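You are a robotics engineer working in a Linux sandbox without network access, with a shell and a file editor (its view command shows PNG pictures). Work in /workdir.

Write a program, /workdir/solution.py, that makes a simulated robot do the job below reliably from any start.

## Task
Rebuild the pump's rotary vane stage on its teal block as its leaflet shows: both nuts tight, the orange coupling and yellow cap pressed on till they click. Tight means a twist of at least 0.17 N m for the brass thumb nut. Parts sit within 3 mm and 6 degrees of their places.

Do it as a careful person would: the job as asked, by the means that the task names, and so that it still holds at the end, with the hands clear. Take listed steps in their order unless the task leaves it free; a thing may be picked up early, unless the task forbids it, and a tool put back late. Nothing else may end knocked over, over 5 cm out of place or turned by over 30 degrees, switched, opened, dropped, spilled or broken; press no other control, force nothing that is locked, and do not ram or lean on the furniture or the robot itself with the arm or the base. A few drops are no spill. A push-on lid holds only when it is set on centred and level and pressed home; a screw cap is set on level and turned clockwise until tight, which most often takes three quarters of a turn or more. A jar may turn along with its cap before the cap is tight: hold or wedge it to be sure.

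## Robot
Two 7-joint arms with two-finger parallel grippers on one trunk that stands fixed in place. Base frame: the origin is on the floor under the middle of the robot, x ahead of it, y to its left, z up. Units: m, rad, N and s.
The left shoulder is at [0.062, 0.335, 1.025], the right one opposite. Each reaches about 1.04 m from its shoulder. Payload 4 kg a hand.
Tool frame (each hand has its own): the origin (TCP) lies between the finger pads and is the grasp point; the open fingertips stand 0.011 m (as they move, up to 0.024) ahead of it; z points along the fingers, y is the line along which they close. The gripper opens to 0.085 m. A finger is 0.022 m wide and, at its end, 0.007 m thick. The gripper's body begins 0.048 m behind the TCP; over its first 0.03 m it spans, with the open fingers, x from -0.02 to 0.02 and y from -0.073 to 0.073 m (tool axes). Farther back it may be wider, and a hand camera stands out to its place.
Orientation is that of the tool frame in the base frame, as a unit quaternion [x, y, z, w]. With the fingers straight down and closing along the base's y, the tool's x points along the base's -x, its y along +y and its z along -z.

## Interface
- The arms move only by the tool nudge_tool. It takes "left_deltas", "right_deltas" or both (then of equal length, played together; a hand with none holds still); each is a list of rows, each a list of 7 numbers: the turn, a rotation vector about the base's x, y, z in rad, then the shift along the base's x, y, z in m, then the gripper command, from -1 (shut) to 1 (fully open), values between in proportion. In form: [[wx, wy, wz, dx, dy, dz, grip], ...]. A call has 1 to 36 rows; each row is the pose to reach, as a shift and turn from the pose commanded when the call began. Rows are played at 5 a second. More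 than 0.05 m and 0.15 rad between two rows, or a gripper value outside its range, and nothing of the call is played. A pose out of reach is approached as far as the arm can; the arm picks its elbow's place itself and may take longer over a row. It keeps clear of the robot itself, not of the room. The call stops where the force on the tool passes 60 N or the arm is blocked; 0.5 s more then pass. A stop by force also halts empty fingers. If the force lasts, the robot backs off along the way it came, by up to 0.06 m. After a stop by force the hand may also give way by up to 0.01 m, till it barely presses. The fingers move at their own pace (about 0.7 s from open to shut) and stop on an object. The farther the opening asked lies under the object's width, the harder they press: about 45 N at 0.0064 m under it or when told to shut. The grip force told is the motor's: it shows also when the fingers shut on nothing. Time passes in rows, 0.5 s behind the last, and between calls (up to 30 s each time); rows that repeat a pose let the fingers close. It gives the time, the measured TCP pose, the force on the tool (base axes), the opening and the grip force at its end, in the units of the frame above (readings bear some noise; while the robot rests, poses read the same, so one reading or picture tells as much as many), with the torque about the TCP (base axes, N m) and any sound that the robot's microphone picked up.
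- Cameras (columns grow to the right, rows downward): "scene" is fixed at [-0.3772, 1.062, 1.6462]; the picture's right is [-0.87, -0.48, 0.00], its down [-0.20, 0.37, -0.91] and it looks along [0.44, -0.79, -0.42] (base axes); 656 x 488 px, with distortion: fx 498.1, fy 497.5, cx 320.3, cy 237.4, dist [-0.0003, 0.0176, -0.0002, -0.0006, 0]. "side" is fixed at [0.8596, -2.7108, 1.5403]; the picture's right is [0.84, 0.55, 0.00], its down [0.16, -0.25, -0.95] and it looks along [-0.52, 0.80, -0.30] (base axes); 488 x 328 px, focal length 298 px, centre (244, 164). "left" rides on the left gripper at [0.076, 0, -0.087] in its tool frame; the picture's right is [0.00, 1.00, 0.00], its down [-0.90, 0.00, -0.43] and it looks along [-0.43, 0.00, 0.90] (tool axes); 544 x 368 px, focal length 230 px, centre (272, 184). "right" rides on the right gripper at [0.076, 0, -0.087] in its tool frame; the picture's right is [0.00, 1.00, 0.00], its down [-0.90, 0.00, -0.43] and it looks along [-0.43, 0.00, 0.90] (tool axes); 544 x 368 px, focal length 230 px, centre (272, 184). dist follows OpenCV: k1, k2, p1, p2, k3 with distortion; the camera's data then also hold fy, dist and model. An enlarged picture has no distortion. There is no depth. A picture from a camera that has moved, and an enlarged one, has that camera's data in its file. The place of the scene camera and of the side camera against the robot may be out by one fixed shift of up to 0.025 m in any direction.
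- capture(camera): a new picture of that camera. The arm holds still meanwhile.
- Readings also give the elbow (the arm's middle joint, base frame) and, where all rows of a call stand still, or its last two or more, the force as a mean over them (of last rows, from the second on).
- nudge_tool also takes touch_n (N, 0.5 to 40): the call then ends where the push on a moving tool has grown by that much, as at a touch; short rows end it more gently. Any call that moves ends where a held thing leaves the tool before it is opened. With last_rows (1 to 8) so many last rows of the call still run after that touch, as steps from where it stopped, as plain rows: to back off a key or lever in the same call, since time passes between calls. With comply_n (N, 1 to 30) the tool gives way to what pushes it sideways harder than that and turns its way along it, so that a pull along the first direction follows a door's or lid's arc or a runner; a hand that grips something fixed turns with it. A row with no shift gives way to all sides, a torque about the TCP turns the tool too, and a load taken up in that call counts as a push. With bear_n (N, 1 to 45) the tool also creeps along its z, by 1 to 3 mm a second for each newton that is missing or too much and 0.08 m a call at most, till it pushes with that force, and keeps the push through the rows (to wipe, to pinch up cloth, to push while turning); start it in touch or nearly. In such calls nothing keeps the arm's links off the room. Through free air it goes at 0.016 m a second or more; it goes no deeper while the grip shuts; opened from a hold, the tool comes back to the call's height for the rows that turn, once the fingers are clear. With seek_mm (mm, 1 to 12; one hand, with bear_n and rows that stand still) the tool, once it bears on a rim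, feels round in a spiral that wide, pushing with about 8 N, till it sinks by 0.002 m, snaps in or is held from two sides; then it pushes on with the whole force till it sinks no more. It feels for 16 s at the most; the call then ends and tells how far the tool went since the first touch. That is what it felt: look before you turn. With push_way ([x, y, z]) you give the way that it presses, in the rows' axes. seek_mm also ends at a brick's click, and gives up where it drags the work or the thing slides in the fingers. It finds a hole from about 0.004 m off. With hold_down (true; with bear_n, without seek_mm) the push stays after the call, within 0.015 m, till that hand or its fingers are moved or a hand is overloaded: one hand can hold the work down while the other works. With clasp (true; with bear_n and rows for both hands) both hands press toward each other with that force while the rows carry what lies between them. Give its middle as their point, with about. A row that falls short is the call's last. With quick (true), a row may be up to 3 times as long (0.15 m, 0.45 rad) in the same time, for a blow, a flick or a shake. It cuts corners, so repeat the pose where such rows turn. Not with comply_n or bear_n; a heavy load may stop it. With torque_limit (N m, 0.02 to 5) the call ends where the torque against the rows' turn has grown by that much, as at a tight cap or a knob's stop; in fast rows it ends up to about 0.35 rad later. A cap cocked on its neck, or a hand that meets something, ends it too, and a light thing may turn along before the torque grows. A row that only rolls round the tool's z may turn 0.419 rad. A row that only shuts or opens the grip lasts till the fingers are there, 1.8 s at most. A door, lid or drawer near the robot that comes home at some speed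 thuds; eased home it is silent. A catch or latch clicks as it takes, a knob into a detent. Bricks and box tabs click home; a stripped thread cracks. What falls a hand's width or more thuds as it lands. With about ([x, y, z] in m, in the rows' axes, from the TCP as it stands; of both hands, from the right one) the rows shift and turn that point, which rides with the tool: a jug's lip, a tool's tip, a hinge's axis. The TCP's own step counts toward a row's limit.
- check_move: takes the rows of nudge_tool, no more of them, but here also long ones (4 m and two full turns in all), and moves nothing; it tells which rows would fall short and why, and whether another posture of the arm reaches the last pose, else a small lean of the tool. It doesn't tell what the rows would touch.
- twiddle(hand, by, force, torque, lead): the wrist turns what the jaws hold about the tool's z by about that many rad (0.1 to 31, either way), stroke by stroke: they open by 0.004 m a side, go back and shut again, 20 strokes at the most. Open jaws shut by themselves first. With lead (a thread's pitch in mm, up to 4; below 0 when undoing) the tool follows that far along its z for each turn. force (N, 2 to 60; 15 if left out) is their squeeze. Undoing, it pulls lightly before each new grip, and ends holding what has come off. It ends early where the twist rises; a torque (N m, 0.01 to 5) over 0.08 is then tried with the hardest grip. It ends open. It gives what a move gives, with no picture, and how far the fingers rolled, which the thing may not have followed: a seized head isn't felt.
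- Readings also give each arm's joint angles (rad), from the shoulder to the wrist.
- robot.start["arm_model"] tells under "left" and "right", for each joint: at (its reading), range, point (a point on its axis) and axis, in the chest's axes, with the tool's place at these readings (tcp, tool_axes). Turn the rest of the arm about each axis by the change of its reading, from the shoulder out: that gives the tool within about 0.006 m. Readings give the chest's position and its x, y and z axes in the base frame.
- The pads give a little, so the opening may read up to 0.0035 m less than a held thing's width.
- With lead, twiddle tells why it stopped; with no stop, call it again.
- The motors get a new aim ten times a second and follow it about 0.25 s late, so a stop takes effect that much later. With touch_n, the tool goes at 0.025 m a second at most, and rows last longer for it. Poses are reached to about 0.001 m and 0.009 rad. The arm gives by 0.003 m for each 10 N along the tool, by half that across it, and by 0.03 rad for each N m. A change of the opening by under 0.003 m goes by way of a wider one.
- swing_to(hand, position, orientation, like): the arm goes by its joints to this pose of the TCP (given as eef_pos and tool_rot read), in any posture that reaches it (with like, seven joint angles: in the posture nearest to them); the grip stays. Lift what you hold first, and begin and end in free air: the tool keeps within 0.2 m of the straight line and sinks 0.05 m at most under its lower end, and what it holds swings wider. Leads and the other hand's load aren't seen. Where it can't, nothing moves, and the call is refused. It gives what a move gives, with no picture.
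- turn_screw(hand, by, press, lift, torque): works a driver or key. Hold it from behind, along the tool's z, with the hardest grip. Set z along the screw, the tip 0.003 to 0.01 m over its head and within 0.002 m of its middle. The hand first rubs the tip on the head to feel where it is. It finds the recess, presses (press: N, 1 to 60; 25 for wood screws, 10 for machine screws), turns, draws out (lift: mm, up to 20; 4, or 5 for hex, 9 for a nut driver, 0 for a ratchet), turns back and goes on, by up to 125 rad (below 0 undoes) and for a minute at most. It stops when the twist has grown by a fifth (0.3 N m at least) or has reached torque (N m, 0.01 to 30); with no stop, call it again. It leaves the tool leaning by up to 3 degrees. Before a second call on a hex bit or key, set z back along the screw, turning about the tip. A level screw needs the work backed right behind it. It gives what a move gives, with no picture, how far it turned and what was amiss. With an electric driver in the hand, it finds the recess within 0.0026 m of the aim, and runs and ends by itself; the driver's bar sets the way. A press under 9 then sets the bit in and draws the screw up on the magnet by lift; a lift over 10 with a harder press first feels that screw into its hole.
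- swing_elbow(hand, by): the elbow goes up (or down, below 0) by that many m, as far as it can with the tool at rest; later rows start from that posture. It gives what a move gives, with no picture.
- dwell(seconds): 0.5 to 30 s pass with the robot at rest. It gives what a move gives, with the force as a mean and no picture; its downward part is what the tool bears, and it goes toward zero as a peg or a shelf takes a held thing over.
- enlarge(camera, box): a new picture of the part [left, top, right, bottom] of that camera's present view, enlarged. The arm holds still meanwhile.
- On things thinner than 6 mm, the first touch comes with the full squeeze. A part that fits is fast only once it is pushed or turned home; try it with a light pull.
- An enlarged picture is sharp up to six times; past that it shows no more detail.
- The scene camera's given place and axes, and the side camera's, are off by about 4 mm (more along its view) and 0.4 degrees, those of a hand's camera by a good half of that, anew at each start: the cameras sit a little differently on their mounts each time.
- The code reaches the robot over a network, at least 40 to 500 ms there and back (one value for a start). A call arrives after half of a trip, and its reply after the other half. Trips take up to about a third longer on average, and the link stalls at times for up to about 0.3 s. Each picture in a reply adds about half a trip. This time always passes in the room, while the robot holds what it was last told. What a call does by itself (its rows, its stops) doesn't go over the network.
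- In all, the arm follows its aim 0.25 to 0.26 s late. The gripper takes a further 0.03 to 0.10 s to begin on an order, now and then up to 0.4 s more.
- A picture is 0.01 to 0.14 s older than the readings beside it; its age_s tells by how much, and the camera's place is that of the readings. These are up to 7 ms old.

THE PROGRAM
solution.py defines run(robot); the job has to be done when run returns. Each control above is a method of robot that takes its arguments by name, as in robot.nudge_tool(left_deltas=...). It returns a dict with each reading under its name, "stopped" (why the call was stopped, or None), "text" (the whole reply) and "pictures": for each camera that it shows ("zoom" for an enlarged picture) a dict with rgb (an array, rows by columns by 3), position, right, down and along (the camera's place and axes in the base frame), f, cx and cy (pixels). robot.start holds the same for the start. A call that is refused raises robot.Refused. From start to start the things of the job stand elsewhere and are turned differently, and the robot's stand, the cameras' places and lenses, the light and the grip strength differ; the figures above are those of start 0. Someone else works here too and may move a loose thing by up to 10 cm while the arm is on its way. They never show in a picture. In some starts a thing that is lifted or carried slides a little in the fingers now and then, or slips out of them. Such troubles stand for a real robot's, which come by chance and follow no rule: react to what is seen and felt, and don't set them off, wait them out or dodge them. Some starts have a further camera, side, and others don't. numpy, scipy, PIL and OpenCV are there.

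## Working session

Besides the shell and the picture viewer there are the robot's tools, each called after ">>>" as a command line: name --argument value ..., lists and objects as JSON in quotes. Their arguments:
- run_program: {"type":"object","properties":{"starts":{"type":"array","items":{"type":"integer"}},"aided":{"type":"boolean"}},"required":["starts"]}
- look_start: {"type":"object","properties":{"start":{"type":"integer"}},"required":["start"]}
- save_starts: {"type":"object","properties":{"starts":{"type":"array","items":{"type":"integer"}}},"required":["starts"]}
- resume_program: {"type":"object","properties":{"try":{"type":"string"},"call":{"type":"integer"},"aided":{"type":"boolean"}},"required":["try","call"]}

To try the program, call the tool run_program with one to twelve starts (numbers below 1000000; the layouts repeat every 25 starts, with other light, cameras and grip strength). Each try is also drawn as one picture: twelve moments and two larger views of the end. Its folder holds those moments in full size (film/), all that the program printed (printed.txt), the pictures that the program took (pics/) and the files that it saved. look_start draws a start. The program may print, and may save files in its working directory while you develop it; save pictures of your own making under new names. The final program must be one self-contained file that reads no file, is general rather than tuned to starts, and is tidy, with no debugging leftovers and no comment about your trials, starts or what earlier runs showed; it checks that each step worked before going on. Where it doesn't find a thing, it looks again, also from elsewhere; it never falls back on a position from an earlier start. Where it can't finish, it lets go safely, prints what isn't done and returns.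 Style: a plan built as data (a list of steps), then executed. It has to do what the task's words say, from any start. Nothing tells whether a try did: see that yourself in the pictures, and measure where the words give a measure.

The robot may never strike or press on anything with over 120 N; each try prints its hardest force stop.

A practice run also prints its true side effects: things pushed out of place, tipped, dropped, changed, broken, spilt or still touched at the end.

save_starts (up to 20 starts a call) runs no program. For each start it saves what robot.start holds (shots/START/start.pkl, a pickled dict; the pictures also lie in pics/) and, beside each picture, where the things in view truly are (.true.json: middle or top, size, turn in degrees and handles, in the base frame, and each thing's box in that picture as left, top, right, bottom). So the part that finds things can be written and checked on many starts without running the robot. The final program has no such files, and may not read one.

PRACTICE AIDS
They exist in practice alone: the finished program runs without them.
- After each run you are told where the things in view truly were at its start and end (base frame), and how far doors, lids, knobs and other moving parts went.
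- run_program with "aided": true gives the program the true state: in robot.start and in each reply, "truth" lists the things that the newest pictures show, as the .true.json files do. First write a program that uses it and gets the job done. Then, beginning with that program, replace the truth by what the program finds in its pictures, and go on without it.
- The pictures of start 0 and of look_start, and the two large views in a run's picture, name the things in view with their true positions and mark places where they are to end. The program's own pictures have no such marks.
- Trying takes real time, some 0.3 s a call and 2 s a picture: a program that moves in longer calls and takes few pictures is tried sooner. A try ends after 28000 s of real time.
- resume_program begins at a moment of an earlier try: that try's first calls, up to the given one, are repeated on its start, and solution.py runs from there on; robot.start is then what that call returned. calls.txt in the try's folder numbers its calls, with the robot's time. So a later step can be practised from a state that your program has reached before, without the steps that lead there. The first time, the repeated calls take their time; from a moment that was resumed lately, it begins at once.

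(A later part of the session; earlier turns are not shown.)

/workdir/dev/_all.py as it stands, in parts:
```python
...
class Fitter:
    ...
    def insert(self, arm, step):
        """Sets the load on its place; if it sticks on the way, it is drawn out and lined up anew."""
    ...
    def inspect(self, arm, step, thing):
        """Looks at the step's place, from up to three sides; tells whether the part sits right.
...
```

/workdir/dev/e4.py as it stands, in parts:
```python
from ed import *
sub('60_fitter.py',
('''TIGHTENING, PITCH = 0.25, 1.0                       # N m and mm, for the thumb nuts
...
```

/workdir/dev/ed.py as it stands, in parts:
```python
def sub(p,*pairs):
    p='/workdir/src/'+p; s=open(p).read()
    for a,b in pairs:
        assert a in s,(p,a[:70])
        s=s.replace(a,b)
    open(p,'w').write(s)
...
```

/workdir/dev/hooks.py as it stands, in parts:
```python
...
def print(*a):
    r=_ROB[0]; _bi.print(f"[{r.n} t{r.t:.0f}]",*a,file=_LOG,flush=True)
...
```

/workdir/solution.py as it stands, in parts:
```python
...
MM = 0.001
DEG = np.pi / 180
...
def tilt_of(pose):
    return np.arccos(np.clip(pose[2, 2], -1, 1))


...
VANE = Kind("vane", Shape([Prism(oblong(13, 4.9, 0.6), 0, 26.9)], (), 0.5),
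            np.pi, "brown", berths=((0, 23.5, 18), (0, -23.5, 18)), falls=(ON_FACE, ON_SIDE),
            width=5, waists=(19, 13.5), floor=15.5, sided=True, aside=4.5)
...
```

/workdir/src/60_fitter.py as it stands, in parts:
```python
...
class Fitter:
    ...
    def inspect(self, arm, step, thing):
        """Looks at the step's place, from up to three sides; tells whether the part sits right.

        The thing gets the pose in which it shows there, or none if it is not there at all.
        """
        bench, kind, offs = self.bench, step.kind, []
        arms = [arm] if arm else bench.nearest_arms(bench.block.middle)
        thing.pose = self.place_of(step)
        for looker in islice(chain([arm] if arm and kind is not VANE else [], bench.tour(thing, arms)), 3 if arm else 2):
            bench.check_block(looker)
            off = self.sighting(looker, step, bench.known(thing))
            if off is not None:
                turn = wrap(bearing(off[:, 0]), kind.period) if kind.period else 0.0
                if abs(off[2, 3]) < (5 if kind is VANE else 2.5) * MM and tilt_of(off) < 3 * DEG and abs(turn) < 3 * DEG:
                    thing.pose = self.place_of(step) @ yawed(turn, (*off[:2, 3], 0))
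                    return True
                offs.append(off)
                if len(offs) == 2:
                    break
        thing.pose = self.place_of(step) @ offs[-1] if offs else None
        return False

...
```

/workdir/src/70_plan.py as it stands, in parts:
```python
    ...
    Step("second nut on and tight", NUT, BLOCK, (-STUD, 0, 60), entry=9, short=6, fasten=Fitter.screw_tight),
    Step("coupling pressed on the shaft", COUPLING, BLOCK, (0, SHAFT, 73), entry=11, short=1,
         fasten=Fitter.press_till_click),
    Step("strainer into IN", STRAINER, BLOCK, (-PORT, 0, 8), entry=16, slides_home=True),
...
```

```bash
cd /workdir; cat src/50_bench.py; cat dev/build.sh dev/s.sh
```

```text
# ---------------------------------------------------------------------------- finding things

GOOD_FIT, FAIR_FIT = 0.7, 0.6                       # to find a thing, and to see it where it is expected
BENCH_HEIGHTS = (0.75, 0.80, 0.70, 0.85, 0.65)      # where the block is sought till the table is measured
HEADROOM = 0.11                                     # above the table, for all that is carried across it
ELBOW_ROOM = 0.018                                  # round a thing that is put down
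# Where to look, against the block: x, y, the hand's twist (degrees), the camera's distance.
LOOKOUTS = ((0, 0, 0, 0.43), (0.15, -0.12, 0, 0.4), (-0.16, 0, 0, 0.4), (0, 0, 70, 0.3), (0, 0.2, -40, 0.43),
            (0, 0, -70, 0.3), (-0.1, -0.34, -40, 0.43))


def seat(x, y, z):
    return frame(np.array([x, y, z]) * MM)


class Bench:
    """Where the things are, as far as the hand cameras have shown it."""

    def __init__(self, robot, kinds):
        self.arms = [Arm(robot, side) for side in ("left", "right")]
        self.block, self.stand = Thing(BLOCK), Thing(STAND)
        self.things = [self.block, self.stand]
        self.things += [Thing(kind) for kind in sorted(kinds, key=lambda kind: -kind.shape.radius)]
        self.table = BENCH_HEIGHTS[0]
        self.ground = []                    # points at which things were seen to stand on the table
        self.mirages = []                   # what looked like a part from afar and was none from close by
        self.clutter = np.zeros((0, 3))     # points of the table at which something unknown showed

    @property
    def assembly(self):
        return [self.block] + [thing for thing in self.things if thing.fitted]

    def known(self, *but):
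        return [thing for thing in self.things if thing.pose is not None and thing not in but]

    def loose(self, kind):
        return [thing for thing in self.things if thing.kind is kind and not thing.fitted]

    @staticmethod
    def move(things, motion):
        for thing in things:
            thing.move(motion)

    def settle(self, thing):
        """A thing that is all but on the table is on it."""
        gap = thing.corners[:, 2].min() - self.table
        thing.pose = raised(thing.pose, -gap if gap < 5 * MM else 0)

    # -- getting about

    def park(self, arm):
        if not arm.parked:
            arm.travel(arm.home, self.table + 0.25)
            arm.parked = True

    def go_over(self, arm, goal):
        """Takes the hand to goal, or as far above it as keeps it clear of everything on the table."""
        for other in self.arms:
            if other is not arm:
                self.park(other)
        height = self.table + HEADROOM + arm.hang(arm.aim, goal)
        arm.travel(arm.drawn_in(raised(goal, max(0, height - goal[2, 3]))), height, 0.03 if arm.load else 0.04)

    def nearest_arms(self, point):
        return sorted(self.arms, key=lambda arm: abs(length((point - arm.shoulder)[:2]) - 0.5) + 0.12 * arm.parked)

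    def visit(self, point, distance, twist=0.0, sight=15 * DEG, lean=0.0, arms=None):
        """Takes a camera to where it sees point; gives its arm, or None if none gets there."""
        for arm in arms or self.nearest_arms(point):
            pose = arm.vantage(point, distance, twist, sight, lean)
            if pose is not None:
                arm.opening = arm.opening if arm.load else WIDEST
                self.go_over(arm, pose)
                return arm
        return None

    def tour(self, thing, arms):
        """Takes a camera to one side of the thing after another, those from which most of it shows first."""
        others, sides, visited = self.known(thing), [], []
        points = thing.corners[thing.corners[:, 2] > thing.middle[2]] + 0.5 * MM * UP
        for rank, arm in enumerate(arms):
            for twist in np.arange(-125, 126, 25) * DEG:
                pose = arm.vantage(thing.middle, 0.23, twist, 26 * DEG)
                if pose is not None:
                    eye = carry(pose, CAMERA[:3, 3])
                    ray = unit(eye - thing.middle)
                    hidden = np.any([other.hides(points, eye) for other in others], axis=0).mean()
                    slant = abs(ray @ thing.pose[:3, 1]) if thing.kind is VANE else length(ray[:2])
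                    cost = 3 * hidden + 3 * abs(slant - 0.45) + 0.6 * rank + 0.1 * abs(twist - arm.twist(arm.aim))
                    sides.append((cost, arm, pose, ray))
        for _, arm, pose, ray in sorted(sides, key=lambda side: side[0]):
            if all(length(ray - other) > 0.4 for other in visited):
                visited.append(ray)
                arm.opening = WIDEST
                self.go_over(arm, pose)
                yield arm

    def overviews(self, centre, hints=()):
        """Pictures of the table, first where hints point and then all round centre. Each has a twin."""
        lookouts = [(*(hint - centre)[:2], 0, 0.33) for hint in hints] + list(LOOKOUTS)
        for x, y, twist, distance in lookouts:
            point = np.array([centre[0] + x, centre[1] + y, self.table])
            arm = self.visit(point, distance, twist * DEG, 19 * DEG, 15 * DEG)
            if arm:
                twin = arm.view()
                aside = [arm.drawn_in(frame(side * arm.aim[:3, 1] * (1, 1, 0)) @ arm.aim) for side in (-0.06, 0.06)]
                arm.shift(min(aside, key=lambda pose: length(pose[:2, 3])), 0.02)
                view = arm.view()
                view.twin = twin
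                yield view

    # -- looking

    def refit(self, arm, things, reach, span):
        """Takes a close look at things that move as one; tells whether they showed about where they were."""
        view, others = arm.close_up(things, reach + 3 * MM), self.known(*things)
        fit = fit_level(things, view, others, min(reach, 3 * MM), min(span, 3 * DEG))
        if fit.quality < 0.8 and reach > 3 * MM:
            wider = fit_level(things, view, others, reach, span)
            fit = wider if wider.quality > fit.quality + 0.05 else fit
        if fit.quality >= FAIR_FIT:
            self.move(things, fit.motion)
        return fit.quality >= FAIR_FIT

    def explained(self, ghost, view, others):
        """Tells whether something that could be mistaken for this thing is known to be in the same line of sight."""
        rivals = [(other.middle, other.kind.shape.radius) for other in others + self.mirages
                  if other.kind not in (BLOCK, STAND) and (other.kind.colour or not other.fitted)]
        rivals += [(carry(self.block.pose, BOSS), 0.012)] if ghost.kind in (NUT, CAP, POPPET) else []
        ray = unit(ghost.middle - view.eye)
        return any(length(np.cross(middle - view.eye, ray)) < 0.6 * min(radius, ghost.kind.shape.radius)
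                   for middle, radius in rivals)

    def judge(self, thing, pose, view, others, reach, sink):
        """How well the thing shows near this pose, whichever way round, and where."""
        kind, verdicts = thing.kind, []
        riders = moved(self.assembly[1:], inverse(thing.pose)) if thing is self.block and thing.pose is not None else []
        lying = abs(pose[2, 2]) < 0.7
        span = 25 * DEG if lying else 90 * DEG if kind is ROTOR else 5 * DEG
        for turn in range(0, 360, 90 if lying else 180 if kind.dot else 360):
            guess = about(carry(pose, kind.shape.middle), turn=turn * DEG * UP) @ pose
            things = moved([Thing(kind, np.eye(4))] + riders, guess)
            fit = fit_level(things, view, others, reach, span, sink)
            first, *rest = moved(things, fit.motion)
            fair = (view.shows(first.corners).mean() > 0.8 or view.arm.load) and not self.explained(first, view, others)
            verdicts.append((fit.quality * tint(first, view, others + rest) if fair else 0.0, first.pose))
        return max(verdicts, key=lambda verdict: verdict[0])

    def guesses(self, thing, view, others, sink):
        """Poses at which the thing may be, each with the fit that it takes to be sure of it.

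        It may be where it last was, in the stand, or where the picture suggests. The latter has
        to show in the picture's twin as well, which the leaflet's drawings do not.
        """
        kind = thing.kind
        if thing.pose is not None:
            yield thing.pose, FAIR_FIT
        if self.stand in self.known(thing):
            others = list({self.stand, *others})
            yield from ((self.stand.pose @ seat(*berth), FAIR_FIT) for berth in kind.berths)
        falls = (UPRIGHT,) if thing.last_seen is None else (UPRIGHT, *kind.falls)
        for level in BENCH_HEIGHTS if self.block.pose is None else [self.table]:
            poses = [landed(Thing(kind, pose), view.eye, others)
                     for fall in falls for pose in sweep(kind, kind.rest(fall), view, level, 12)]
            verdicts = [self.judge(thing, pose, view, others, 0.012, sink) for pose in poses
                        if thing is self.block or length(pose[:3, 3] - self.block.middle) < 0.55]
            if thing is not self.block:
                verdicts = [(min(merit, 1.2 * likeness(Thing(kind, pose), view.twin, others)), pose) for merit, pose in verdicts]
            verdicts.sort(key=lambda verdict: -verdict[0])
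            yield from ((pose, GOOD_FIT) for merit, pose in verdicts[:4] if merit > 0.45)
            if thing.last_seen is not None:
                near = [pose for merit, pose in verdicts if 0.15 < merit <= 0.45 and length(pose[:2, 3] - thing.last_seen[:2]) < 0.12]
                yield from ((pose, GOOD_FIT) for pose in near[:2])

    def spot(self, thing, view, others):
        """Looks for the thing in an overview and in enlargements of it; tells whether it was found."""
        kind, astray = thing.kind, thing.last_seen is not None
        sink = 0.03 if self.block.pose is None else 2 * MM * astray
        for guess, enough in self.guesses(thing, view, others, sink):
            if view.shows(Thing(kind, guess).corners).mean() < (0.3 if view.arm.load else 0.8):
                continue
            close = view.arm.close_up([Thing(kind, guess)], 0.012)
            merit, pose = self.judge(thing, guess, close, others, 0.008, sink)
            if astray and 0.2 < merit < enough:
                pose, enough = fit_askew(Thing(kind, pose), [close], others), GOOD_FIT
                merit = likeness(Thing(kind, pose), close, others) * (likeness(Thing(kind, pose), view.twin, others) > 0.4)
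            if merit >= enough:
                if thing is self.block and thing.pose is not None:
                    self.move(self.assembly, pose @ inverse(thing.pose))
                thing.pose = pose
                self.ground += [] if astray else [thing.middle[:2]]
                return True
        return False

    def find_block(self):
        hands = np.mean([arm.pose[:3, 3] for arm in self.arms], axis=0) + (0.08, 0, 0)
        for view in self.overviews(hands if self.block.pose is None else self.block.middle):
            if self.spot(self.block, view, []):
                self.table = self.block.pose[2, 3]
                return
        raise Trouble("the teal block does not show from anywhere")

    def check_block(self, arm):
        """Makes sure of the block's place from where the hand is, or else from elsewhere; tells whether it stayed."""
        if self.refit(arm, self.assembly, 0.005, 1.5 * DEG):
            return True
        if not self.spot(self.block, arm.view(), [arm.load] if arm.load else []):
            self.find_block()
        return False

    def calibrate(self, arm):
        """Finds how the camera sits on the hand from pictures of the block taken from several sides."""
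        sides = [(-90, 0, 10, 0.25), (-45, 25, 22, 0.3), (0, 0, 0, 0.2), (45, -15, 20, 0.25), (90, 0, 10, 0.22)]
        views, sightings = [], []
        for twist, lean, sight, distance in sides[::-1] if arm.twist(arm.aim) > 0 else sides:
            if self.visit(self.block.middle, distance, twist * DEG, sight * DEG, lean * DEG, [arm]):
                view, others = arm.close_up(self.assembly, 0.012), self.known(*self.assembly)
                fit = fit_level(self.assembly, view, others, 0.014, 2 * DEG, 6 * MM)
                if fit.quality < 0.55:
                    self.find_block()
                    raise Trouble("the block is no longer where it was")
                views.append(view)
                sightings.append((moved(self.assembly, fit.motion), others))
        if len(views) >= 3:
            arm.mount, pose = solve_mount(views, sightings, arm.mount)
            self.move(self.assembly, pose @ inverse(self.block.pose))
            self.table = pose[2, 3]
        arm.calibrated = True

    def survey(self, kinds):
        """Looks anew for all that is loose, till things of these kinds are found; gives those that are not."""
        sure, missing = [], kinds
        hints = [thing.last_seen for thing in self.things if thing.pose is None and thing.last_seen is not None]
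        for view in self.overviews(self.block.middle, hints):
            for thing in sorted(self.things, key=lambda thing: thing.last_seen is not None):
                if thing in sure or (thing.kind.berths and self.stand.pose is None and thing.last_seen is None):
                    continue
                if self.spot(thing, view, sure) or thing is self.block:
                    sure += self.assembly if thing is self.block else [thing]
                elif thing.pose is not None and view.shows(thing.corners).mean() > 0.8:
                    thing.lose()
            self.note_clutter(view)
            missing = list(Counter(kinds) - Counter(thing.kind for thing in sure if not thing.fitted))
            if not missing:
                break
        else:
            self.mirages.clear()
        for thing in sure:
            if thing.last_seen is not None and not thing.fitted:
                self.examine(thing)
        return missing

    def examine(self, thing):
        """Finds from close by, and from two sides, how a thing lies that had gone astray."""
        kind, others = thing.kind, self.known(thing)
        arm = self.nearest_arms(thing.middle)[0]
        if not arm.calibrated:
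            self.calibrate(arm)
        views = [arm.close_up([thing], 0.02) for _ in islice(self.tour(thing, [arm]), 2)]
        if not views:
            return
        level = thing.corners[:, 2].min()
        guesses = [pose for fall in (UPRIGHT, *kind.falls) for pose in sweep(kind, kind.rest(fall), views[0], level, 1)]
        verdicts = []
        for guess in (thing.pose, *guesses):
            ghost = Thing(kind, self.judge(thing, guess, views[0], others, 0.008, 2 * MM)[1])
            flat = refine([ghost], views, others, np.eye(4), np.array([0.01, 0.01, 0.003, 0, 0, 0.1])).motion @ ghost.pose
            for pose, favour in ((flat, 1.15), (fit_askew(ghost, views, others), 1.0)):
                verdicts.append((favour * sum(evidence(Thing(kind, pose), view, others) for view in views), pose))
        worth, pose = max(verdicts, key=lambda verdict: verdict[0])
        if worth > 0:
            thing.pose, thing.last_seen = pose, None
            self.settle(thing)
        else:
            self.mirages.append(Thing(kind, thing.pose))
            thing.pose = None

    def note_clutter(self, view):
        busy = length(view.grain(1.0))[::3, ::3] > 0.45
        points = view.onto(3.0 * np.argwhere(busy)[:, ::-1], self.table)
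        points = points[(length(points - self.block.middle) < 0.6) & view.shows(points, self.known(), 0.018)]
        kept = self.clutter[~view.shows(self.clutter)] if len(self.clutter) else self.clutter
        self.clutter = np.vstack([kept, points])

    # -- room for the hand

    def clearance(self, but):
        """A function that tells by how much the hand, in a pose and opened so far, clears all but one thing."""
        things = self.known(but)
        cloud = np.vstack([thing.cloud for thing in things])

        def gap(tool, opening):
            pieces = hand_pieces(round(opening / MM))
            points = carry(inverse(tool), cloud[length(cloud - tool[:3, 3]) < 0.17])
            corners = carry(tool, np.vstack([piece.corners for piece in pieces]))
            gaps = [piece.outside(points).min(initial=1.0) for piece in pieces]
            gaps += [thing.outside(corners).min() for thing in things
                     if length(thing.middle - tool[:3, 3]) < thing.kind.shape.radius + 0.17]
            return min(*gaps, corners[:, 2].min() - self.table + MM)
        return gap

    def risk(self, tool, opening):
        """A cost for the hand being over something of unknown height: the lower, the higher."""
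        near, count = self.clutter[length((self.clutter - tool[:3, 3] + 0.1 * tool[:3, 2])[:, :2]) < 0.22], 0
        for height, cost in ((0.025, 3.0), (0.07, 1.2), (0.135, 0), (0.2, 0), (0.27, 0)):
            points = carry(inverse(tool), near + height * UP)
            points = points[length(points[:, :2]) < 0.11]
            count += sum((piece.outside(points) < 4 * MM).sum() for piece in hand_pieces(round(opening / MM)))
            if count > 2 and cost:
                return cost
        return min(1.2, 0.2 + count / 50) if count > 2 else 0.0

    def free_places(self, thing, fall, arm):
        """Poses in which the thing may lie so on bare table, between places where things stood.

        They are those of the three spots that suit the arm best. What is to topple gets room for that.
        """
        ground, others, rest = np.array(self.ground), self.known(thing), thing.kind.rest(fall)
        spots = np.vstack([(share * ground[:, None] + (1 - share) * ground).reshape(-1, 2) for share in (0.5, 0.25)])
        spots = np.insert(np.unique(np.round(spots / 0.015) * 0.015, axis=0), 2, self.table, axis=1)
        spots = spots[np.all([other.outside(spots + 5 * MM * UP) > 0 for other in others], axis=0)]
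        taken = cKDTree(np.vstack([self.clutter] + [other.cloud for other in others])[:, :2])
        corners = carry(rest, thing.kind.shape.corners) / MM
        outline = hull(corners[:, :2], corners[:, :2] - np.outer(corners[:, 2], (fall in thing.kind.topples, 0)))
        footprint = np.vstack([spaced(loop(share * outline, 0), 0.012)[0] for share in (1, 0.4)])
        turns = np.arange(0, 360, 30) * DEG
        room = np.array([taken.query((spots[:, None] + carry(yawed(turn), footprint))[..., :2])[0].min(1) for turn in turns])
        awkward = np.maximum(0, abs(length((spots - arm.shoulder)[:, :2]) - 0.53) - 0.08)
        cost = 20 * np.maximum(0, 0.05 - room).mean(0) + 8 * awkward + length(spots - thing.middle)
        best = [k for k in np.argsort(cost) if room[:, k].max() > ELBOW_ROOM][:3]
        return [yawed(turn, spots[k]) @ rest for k in best for turn in turns[room[:, k] > ELBOW_ROOM]]

#!/bin/bash
# build.sh [RUNFOLDER CALL]
cd /workdir; cat src/*.py dev/rec.py dev/hooks.py > solution.py
[ -n "$1" ] && echo "_REPLAY=('/workdir/runs/$1',$2)" >> solution.py
python -m pyflakes solution.py 2>/dev/null; python -c "import runpy; runpy.run_path('solution.py')"; date
#!/bin/bash
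# summary of a run number
for d in $(ls -d /workdir/runs/$1_* | sort -t t -k3 -n); do echo "== $(basename $d) done $(grep -c Done: $d/dev.txt) snaps $(grep -c 'snap' $d/dev.txt) tight $(grep -c 'torque asked' $d/dev.txt) twiddles $(grep -c 'twiddle' $d/dev.txt) seeks $(grep -c 'nudge_tool 10 ' $d/dev.txt) $(tail -1 $d/dev.txt | cut -c1-25)"; grep -v "  fit \|judge\|feel\|HOLD True\|CHOOSE\|TAKEN\|CAL \|CALL\|INSPECT\|Done:\|END" $d/dev.txt | sed 's/  */ /g; s/\[ /[/g; s/ \]/]/g'| cut -c1-150; done
```

```bash
cd /workdir; python - <<'E'
import sys; sys.path.insert(0,'dev')
from ed import sub
import inspect, ed
print(inspect.getsource(ed))
E
cat dev/hooks.py; cat dev/rec.py
```

```text
def sub(p,*pairs):
    p='/workdir/src/'+p; s=open(p).read()
    for a,b in pairs:
        assert a in s,(p,a[:70])
        s=s.replace(a,b)
    open(p,'w').write(s)
def func(p,name,new):
    """replace def name (any indent) up to the next def/comment/class of the same or lower indent"""
    import re
    p='/workdir/src/'+p; s=open(p).read()
    m=re.search(r'^( *)def '+name+r'\(',s,re.M); assert m,name
    n=len(m.group(1)); e=re.compile(r'\n\n+(?= {0,%d}\S)|\n*\Z'%n).search(s,m.end())
    open(p,'w').write(s[:m.start()]+new.strip('\n')+s[e.start():])


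# ---- development hooks
_wrapped=0
import os as _os, builtins as _bi, traceback as _tb
np.set_printoptions(precision=2, suppress=True, linewidth=200)
_ROB=[None]; _CNT=[0]; _LOG=open('dev.txt','w'); _QUIET=[0]
def print(*a):
    r=_ROB[0]; _bi.print(f"[{r.n} t{r.t:.0f}]",*a,file=_LOG,flush=True)
def _draw(v,things,others,label):
    im=np.clip(v.rgb,0,255).astype(np.uint8).copy()
    for u in v.edges(things,others)[1]: cv2.circle(im,tuple(int(c) for c in np.round(u)),0,(0,255,0),-1)
    cv2.putText(im,f'c{_ROB[0].n} {label}',(5,20),0,0.6,(255,0,255),2)
    cv2.imwrite(f'fit_{_ROB[0].n:03d}.jpg',im[:,:,::-1],[cv2.IMWRITE_JPEG_QUALITY,88])
_refine=refine; _BEST=[-1,0]
def refine(things, views, others, motion, *a, **k):
    fit=_refine(things, views, others, motion, *a, **k)
    m=moved(things,fit.motion); n=_ROB[0].n
    if _BEST[0]!=n or fit.quality>_BEST[1]:
        _BEST[:]=n,fit.quality; _draw(views[-1],m,others,f'{things[0].kind.name} {fit.quality:.2f}')
    if not _QUIET[0]: print('      fit',things[0].kind.name,(m[0].middle-things[0].middle)/MM,turn_between(np.eye(4),fit.motion)/DEG,f'q={fit.quality:.2f} z={m[0].pose[2,3]/MM:.1f}')
    return fit
def _wrap(cls,name,after=None,quiet=False,before=None):
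    if not hasattr(cls,name): return
    f=getattr(cls,name)
    def g(*a,**k):
        b=before(*a,**k) if before else None
        _QUIET[0]+=quiet
        try: r=f(*a,**k)
        finally: _QUIET[0]-=quiet
        if after: after(r,b,*a,**k)
        return r
    setattr(cls,name,g)
def _p(T): return 'None' if T is None else f"{T[:3,3]/MM} yaw {bearing(T[:,0])/DEG:.1f} tilt {tilt_of(T)/DEG:.1f}"
_wrap(Bench,'judge',lambda r,b,s,t,p,v,*a,**k: v.f>v.arm.lens['f']*1.01 and print('    judge',t.kind.name,f'{r[0]:.2f}',_p(r[1])),True)
_wrap(Bench,'calibrate',lambda r,b,s,arm: print('  CAL',arm.side,(inverse(CAMERA)@arm.mount)[:3,3]/MM,turn_between(np.eye(4),inverse(CAMERA)@arm.mount)/MM,_p(s.block.pose)))
_wrap(Fitter,'choose',lambda r,b,s,t,*a,**k: print('  CHOOSE',t.kind.name,r and (r[0].side,f"twist {r[0].twist(t.pose@r[1].tool)/DEG:.0f} lean {180-tilt_of(t.pose@r[1].tool)/DEG:.0f}"),f'{_tm.process_time()-b:.1f}s'),before=lambda *a,**k:_tm.process_time())
_wrap(Fitter,'take',lambda r,b,s,t,arm,g: print('  TAKEN',t.kind.name,arm.width,_p(g.tool@arm.hold)))
_wrap(Fitter,'check_hold',lambda r,b,s,arm: edge_on(arm) or print('    HOLD',r,(arm.hold-b)[:3,3]/MM,turn_between(b,arm.hold)/DEG,f'q={_BEST[1]:.2f}',arm.width),True,lambda s,arm: arm.hold)
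_wrap(Arm,'feel',lambda r,b,arm,goal,f,*a,**k: print('      feel',f,r,(arm.pose-goal)[:3,3]/MM,arm.force))
_wrap(Arm,'call',lambda r,b,arm,c,**k: (r.get('heard') or c=='twiddle' or 'bear_n' in k) and print('    CALL',c,k.get('bear_n',''),[l[:150] for l in r['text'].split('\n') if not l.startswith(('left','right','chest','t:'))],arm.pose[:3,3]/MM,arm.force))
_wrap(Fitter,'set_down',lambda r,b,s,arm: print('  SETDOWN',b.kind.name,_p(b.pose)),before=lambda s,arm: arm.load)
_wrap(Bench,'examine',lambda r,b,s,t: print('  EXAMINE',t.kind.name,_p(t.pose)),True)
_wrap(Fitter,'sighting',lambda r,b,s,arm,st,t: print('  INSPECT',st.kind.name,_p(r),f'q={_BEST[1]:.2f}'),True)
import sys as _sys
_B=[]; _SN=open('snaps.pkl','wb'); _CL=[None]
_wrap(Bench,'__init__',lambda r,b,s,*a: _B.append(s))
def _snap(r,b,arm,*a):
    fr=_sys._getframe(); names=[]
    while fr: names.append(fr.f_code.co_name); fr=fr.f_back
    b=_B[0]
    _pk.dump((_ROB[0].n,dict(side=arm.side,width=arm.width,mount=arm.mount,table=b.table,hold=arm.hold,load=b.things.index(arm.load) if arm.load else None,
      things=[(t.kind.name,t.pose,t.fitted,t.last_seen) for t in b.things],clutter=None if b.clutter is _CL[0] else b.clutter,ground=list(b.ground),why=[x for x in names if x not in('g','_snap','close_up')][0])),_SN); _SN.flush(); _CL[0]=b.clutter
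_wrap(Arm,'view',_snap)
# recovery drill: the test itself opens the fingers on the way
_DROP=0; _DONE=set(); _RNG=[]
_play=Arm.play
def _dplay(arm,poses,free=True,**k):
    if _DROP and arm.load and len(poses)>8 and not k and _sys._getframe(1).f_code.co_name=='travel' and arm.load not in _DONE:
        if not _RNG: _RNG.append(np.random.default_rng(int(arm.lens['rgb'].sum())+_SEED))
        _DONE.add(arm.load)
        if _RNG[0].random()<_DROP:
            n=int(_RNG[0].integers(2,len(poses)+1)); g=2*(arm.width+0.012)/WIDEST-1; load,arm.load=arm.load,None
            rows=[[*map(float,(*turn_between(arm.aim,p),*(p-arm.aim)[:3,3],g if i>=n-2 else -1))] for i,p in enumerate(poses[:n+1])]
            arm.call('nudge_tool',**{arm.side+'_deltas':rows}); arm.rebase(); load.pose=arm.pose@arm.hold
            raise Gone(load,f'DRILL dropped in row {n} of {len(poses)} at {load.middle/MM}')
    return _play(arm,poses,free,**k)
Arm.play=_dplay; _SEED=0
_prep,_perf=Fitter.prepare,Fitter.perform
def _prepare(s):
    if _RESUME:
        b=s.bench; S=[]; f=open('/workdir/runs/'+_RESUME[0]+'/snaps.pkl','rb')
        with suppress(Exception):
            while True: S.append(_pk.load(f))
        b.block.pose=S[-1][1]['things'][0][1]; b.table=b.block.pose[2,3]; b.ground=S[-1][1]['ground']
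        for st in PLAN[:_RESUME[1]]:
            t=b.loose(st.kind)[0]; t.pose=s.place_of(st); t.fitted=True
        s.kinds=s.kinds[_RESUME[1]:]; b.loose(s.kinds[0])[0].last_seen=b.block.middle
    _prep(s)
Fitter.prepare=_prepare
Fitter.perform=lambda s,st: _perf(s,st) if not _RESUME or any(st is x for x in PLAN[_RESUME[1]:_RESUME[2]]) else None
_run=run
_Fl=Fitter.let_go
def _lg(s):
    if _sys.exc_info()[1] and not isinstance(_sys.exc_info()[1],Trouble): print(_tb.format_exc())
    _Fl(s)
Fitter.let_go=_lg
def run(robot):
    _ROB[0]=robot=Rec(robot)
    try: _run(robot)
    except Exception: print(_tb.format_exc()); raise
    finally: print('END cpu',_tm.process_time())

import pickle as _pk, time as _tm
_REPLAY=None; _RESUME=None
class Rec:
    """development recorder; with _REPLAY=(folder, call) it first replays that try's replies"""
    def __init__(s, robot):
        s._r=robot; s.start=robot.start; s.Refused=robot.Refused; s.n=0; s.t=0; s._f=open('log.pkl','wb'); s.old=[]
        if _REPLAY:
            f=open(_REPLAY[0]+'/log.pkl','rb')
            for k in range(_REPLAY[1]+1): s.old.append(_pk.load(f))
            s.start=s._get()
        if _RESUME:
            s.old=[_pk.load(open('/workdir/runs/'+_RESUME[0]+'/log.pkl','rb'))]; s.start=s._get()|{k:v for k,v in robot.dwell(seconds=0.5).items() if k!='pictures'}
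        s._put('start',{},s.start)
    def _get(s,name='start'):
        e=s.old.pop(0); assert e[1]==name,(e[0],e[1],name); r=e[3]
        for v in r.get('pictures',{}).values(): v['rgb']=cv2.imdecode(v['png'],1)[:,:,::-1].copy()
        return r
    def _put(s,name,kw,r):
        q=dict(r); q['pictures']={k:{**{a:b for a,b in v.items() if a!='rgb'},'png':v['png'] if 'png' in v else cv2.imencode('.png',np.asarray(v['rgb'],np.uint8)[:,:,::-1])[1]} for k,v in r.get('pictures',{}).items()}
        _pk.dump((s.n,name,kw,q),s._f); s._f.flush()
    def __getattr__(s,name):
        def call(**kw):
            r=s._get(name) if s.old else getattr(s._r,name)(**kw)
            s.n+=1; s._put(name,kw,r); s.t=r.get('t',s.t); return r
        return call
```

```bash
cd /workdir; python - <<'E'
import sys; sys.path.insert(0,'dev')
from ed import sub
sub('60_fitter.py',
("""        bench, kind, offs = self.bench, step.kind, []
""","""        bench, kind, offs = self.bench, step.kind, []
        most_height, most_turn = (5 * MM, 7 * DEG) if kind is VANE else (2.5 * MM, 3 * DEG)
"""),
("abs(off[2, 3]) < (5 if kind is VANE else 2.5) * MM and tilt_of(off) < 3 * DEG and abs(turn) < 3 * DEG","abs(off[2, 3]) < most_height and tilt_of(off) < 3 * DEG and abs(turn) < most_turn"))
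sub('70_plan.py',("entry=11, short=1,\n         fasten","entry=11, short=3.5,\n         fasten"))
E
dev/build.sh; echo "_DROP=0.3" >> solution.py
```

```text
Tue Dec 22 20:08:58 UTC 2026
```

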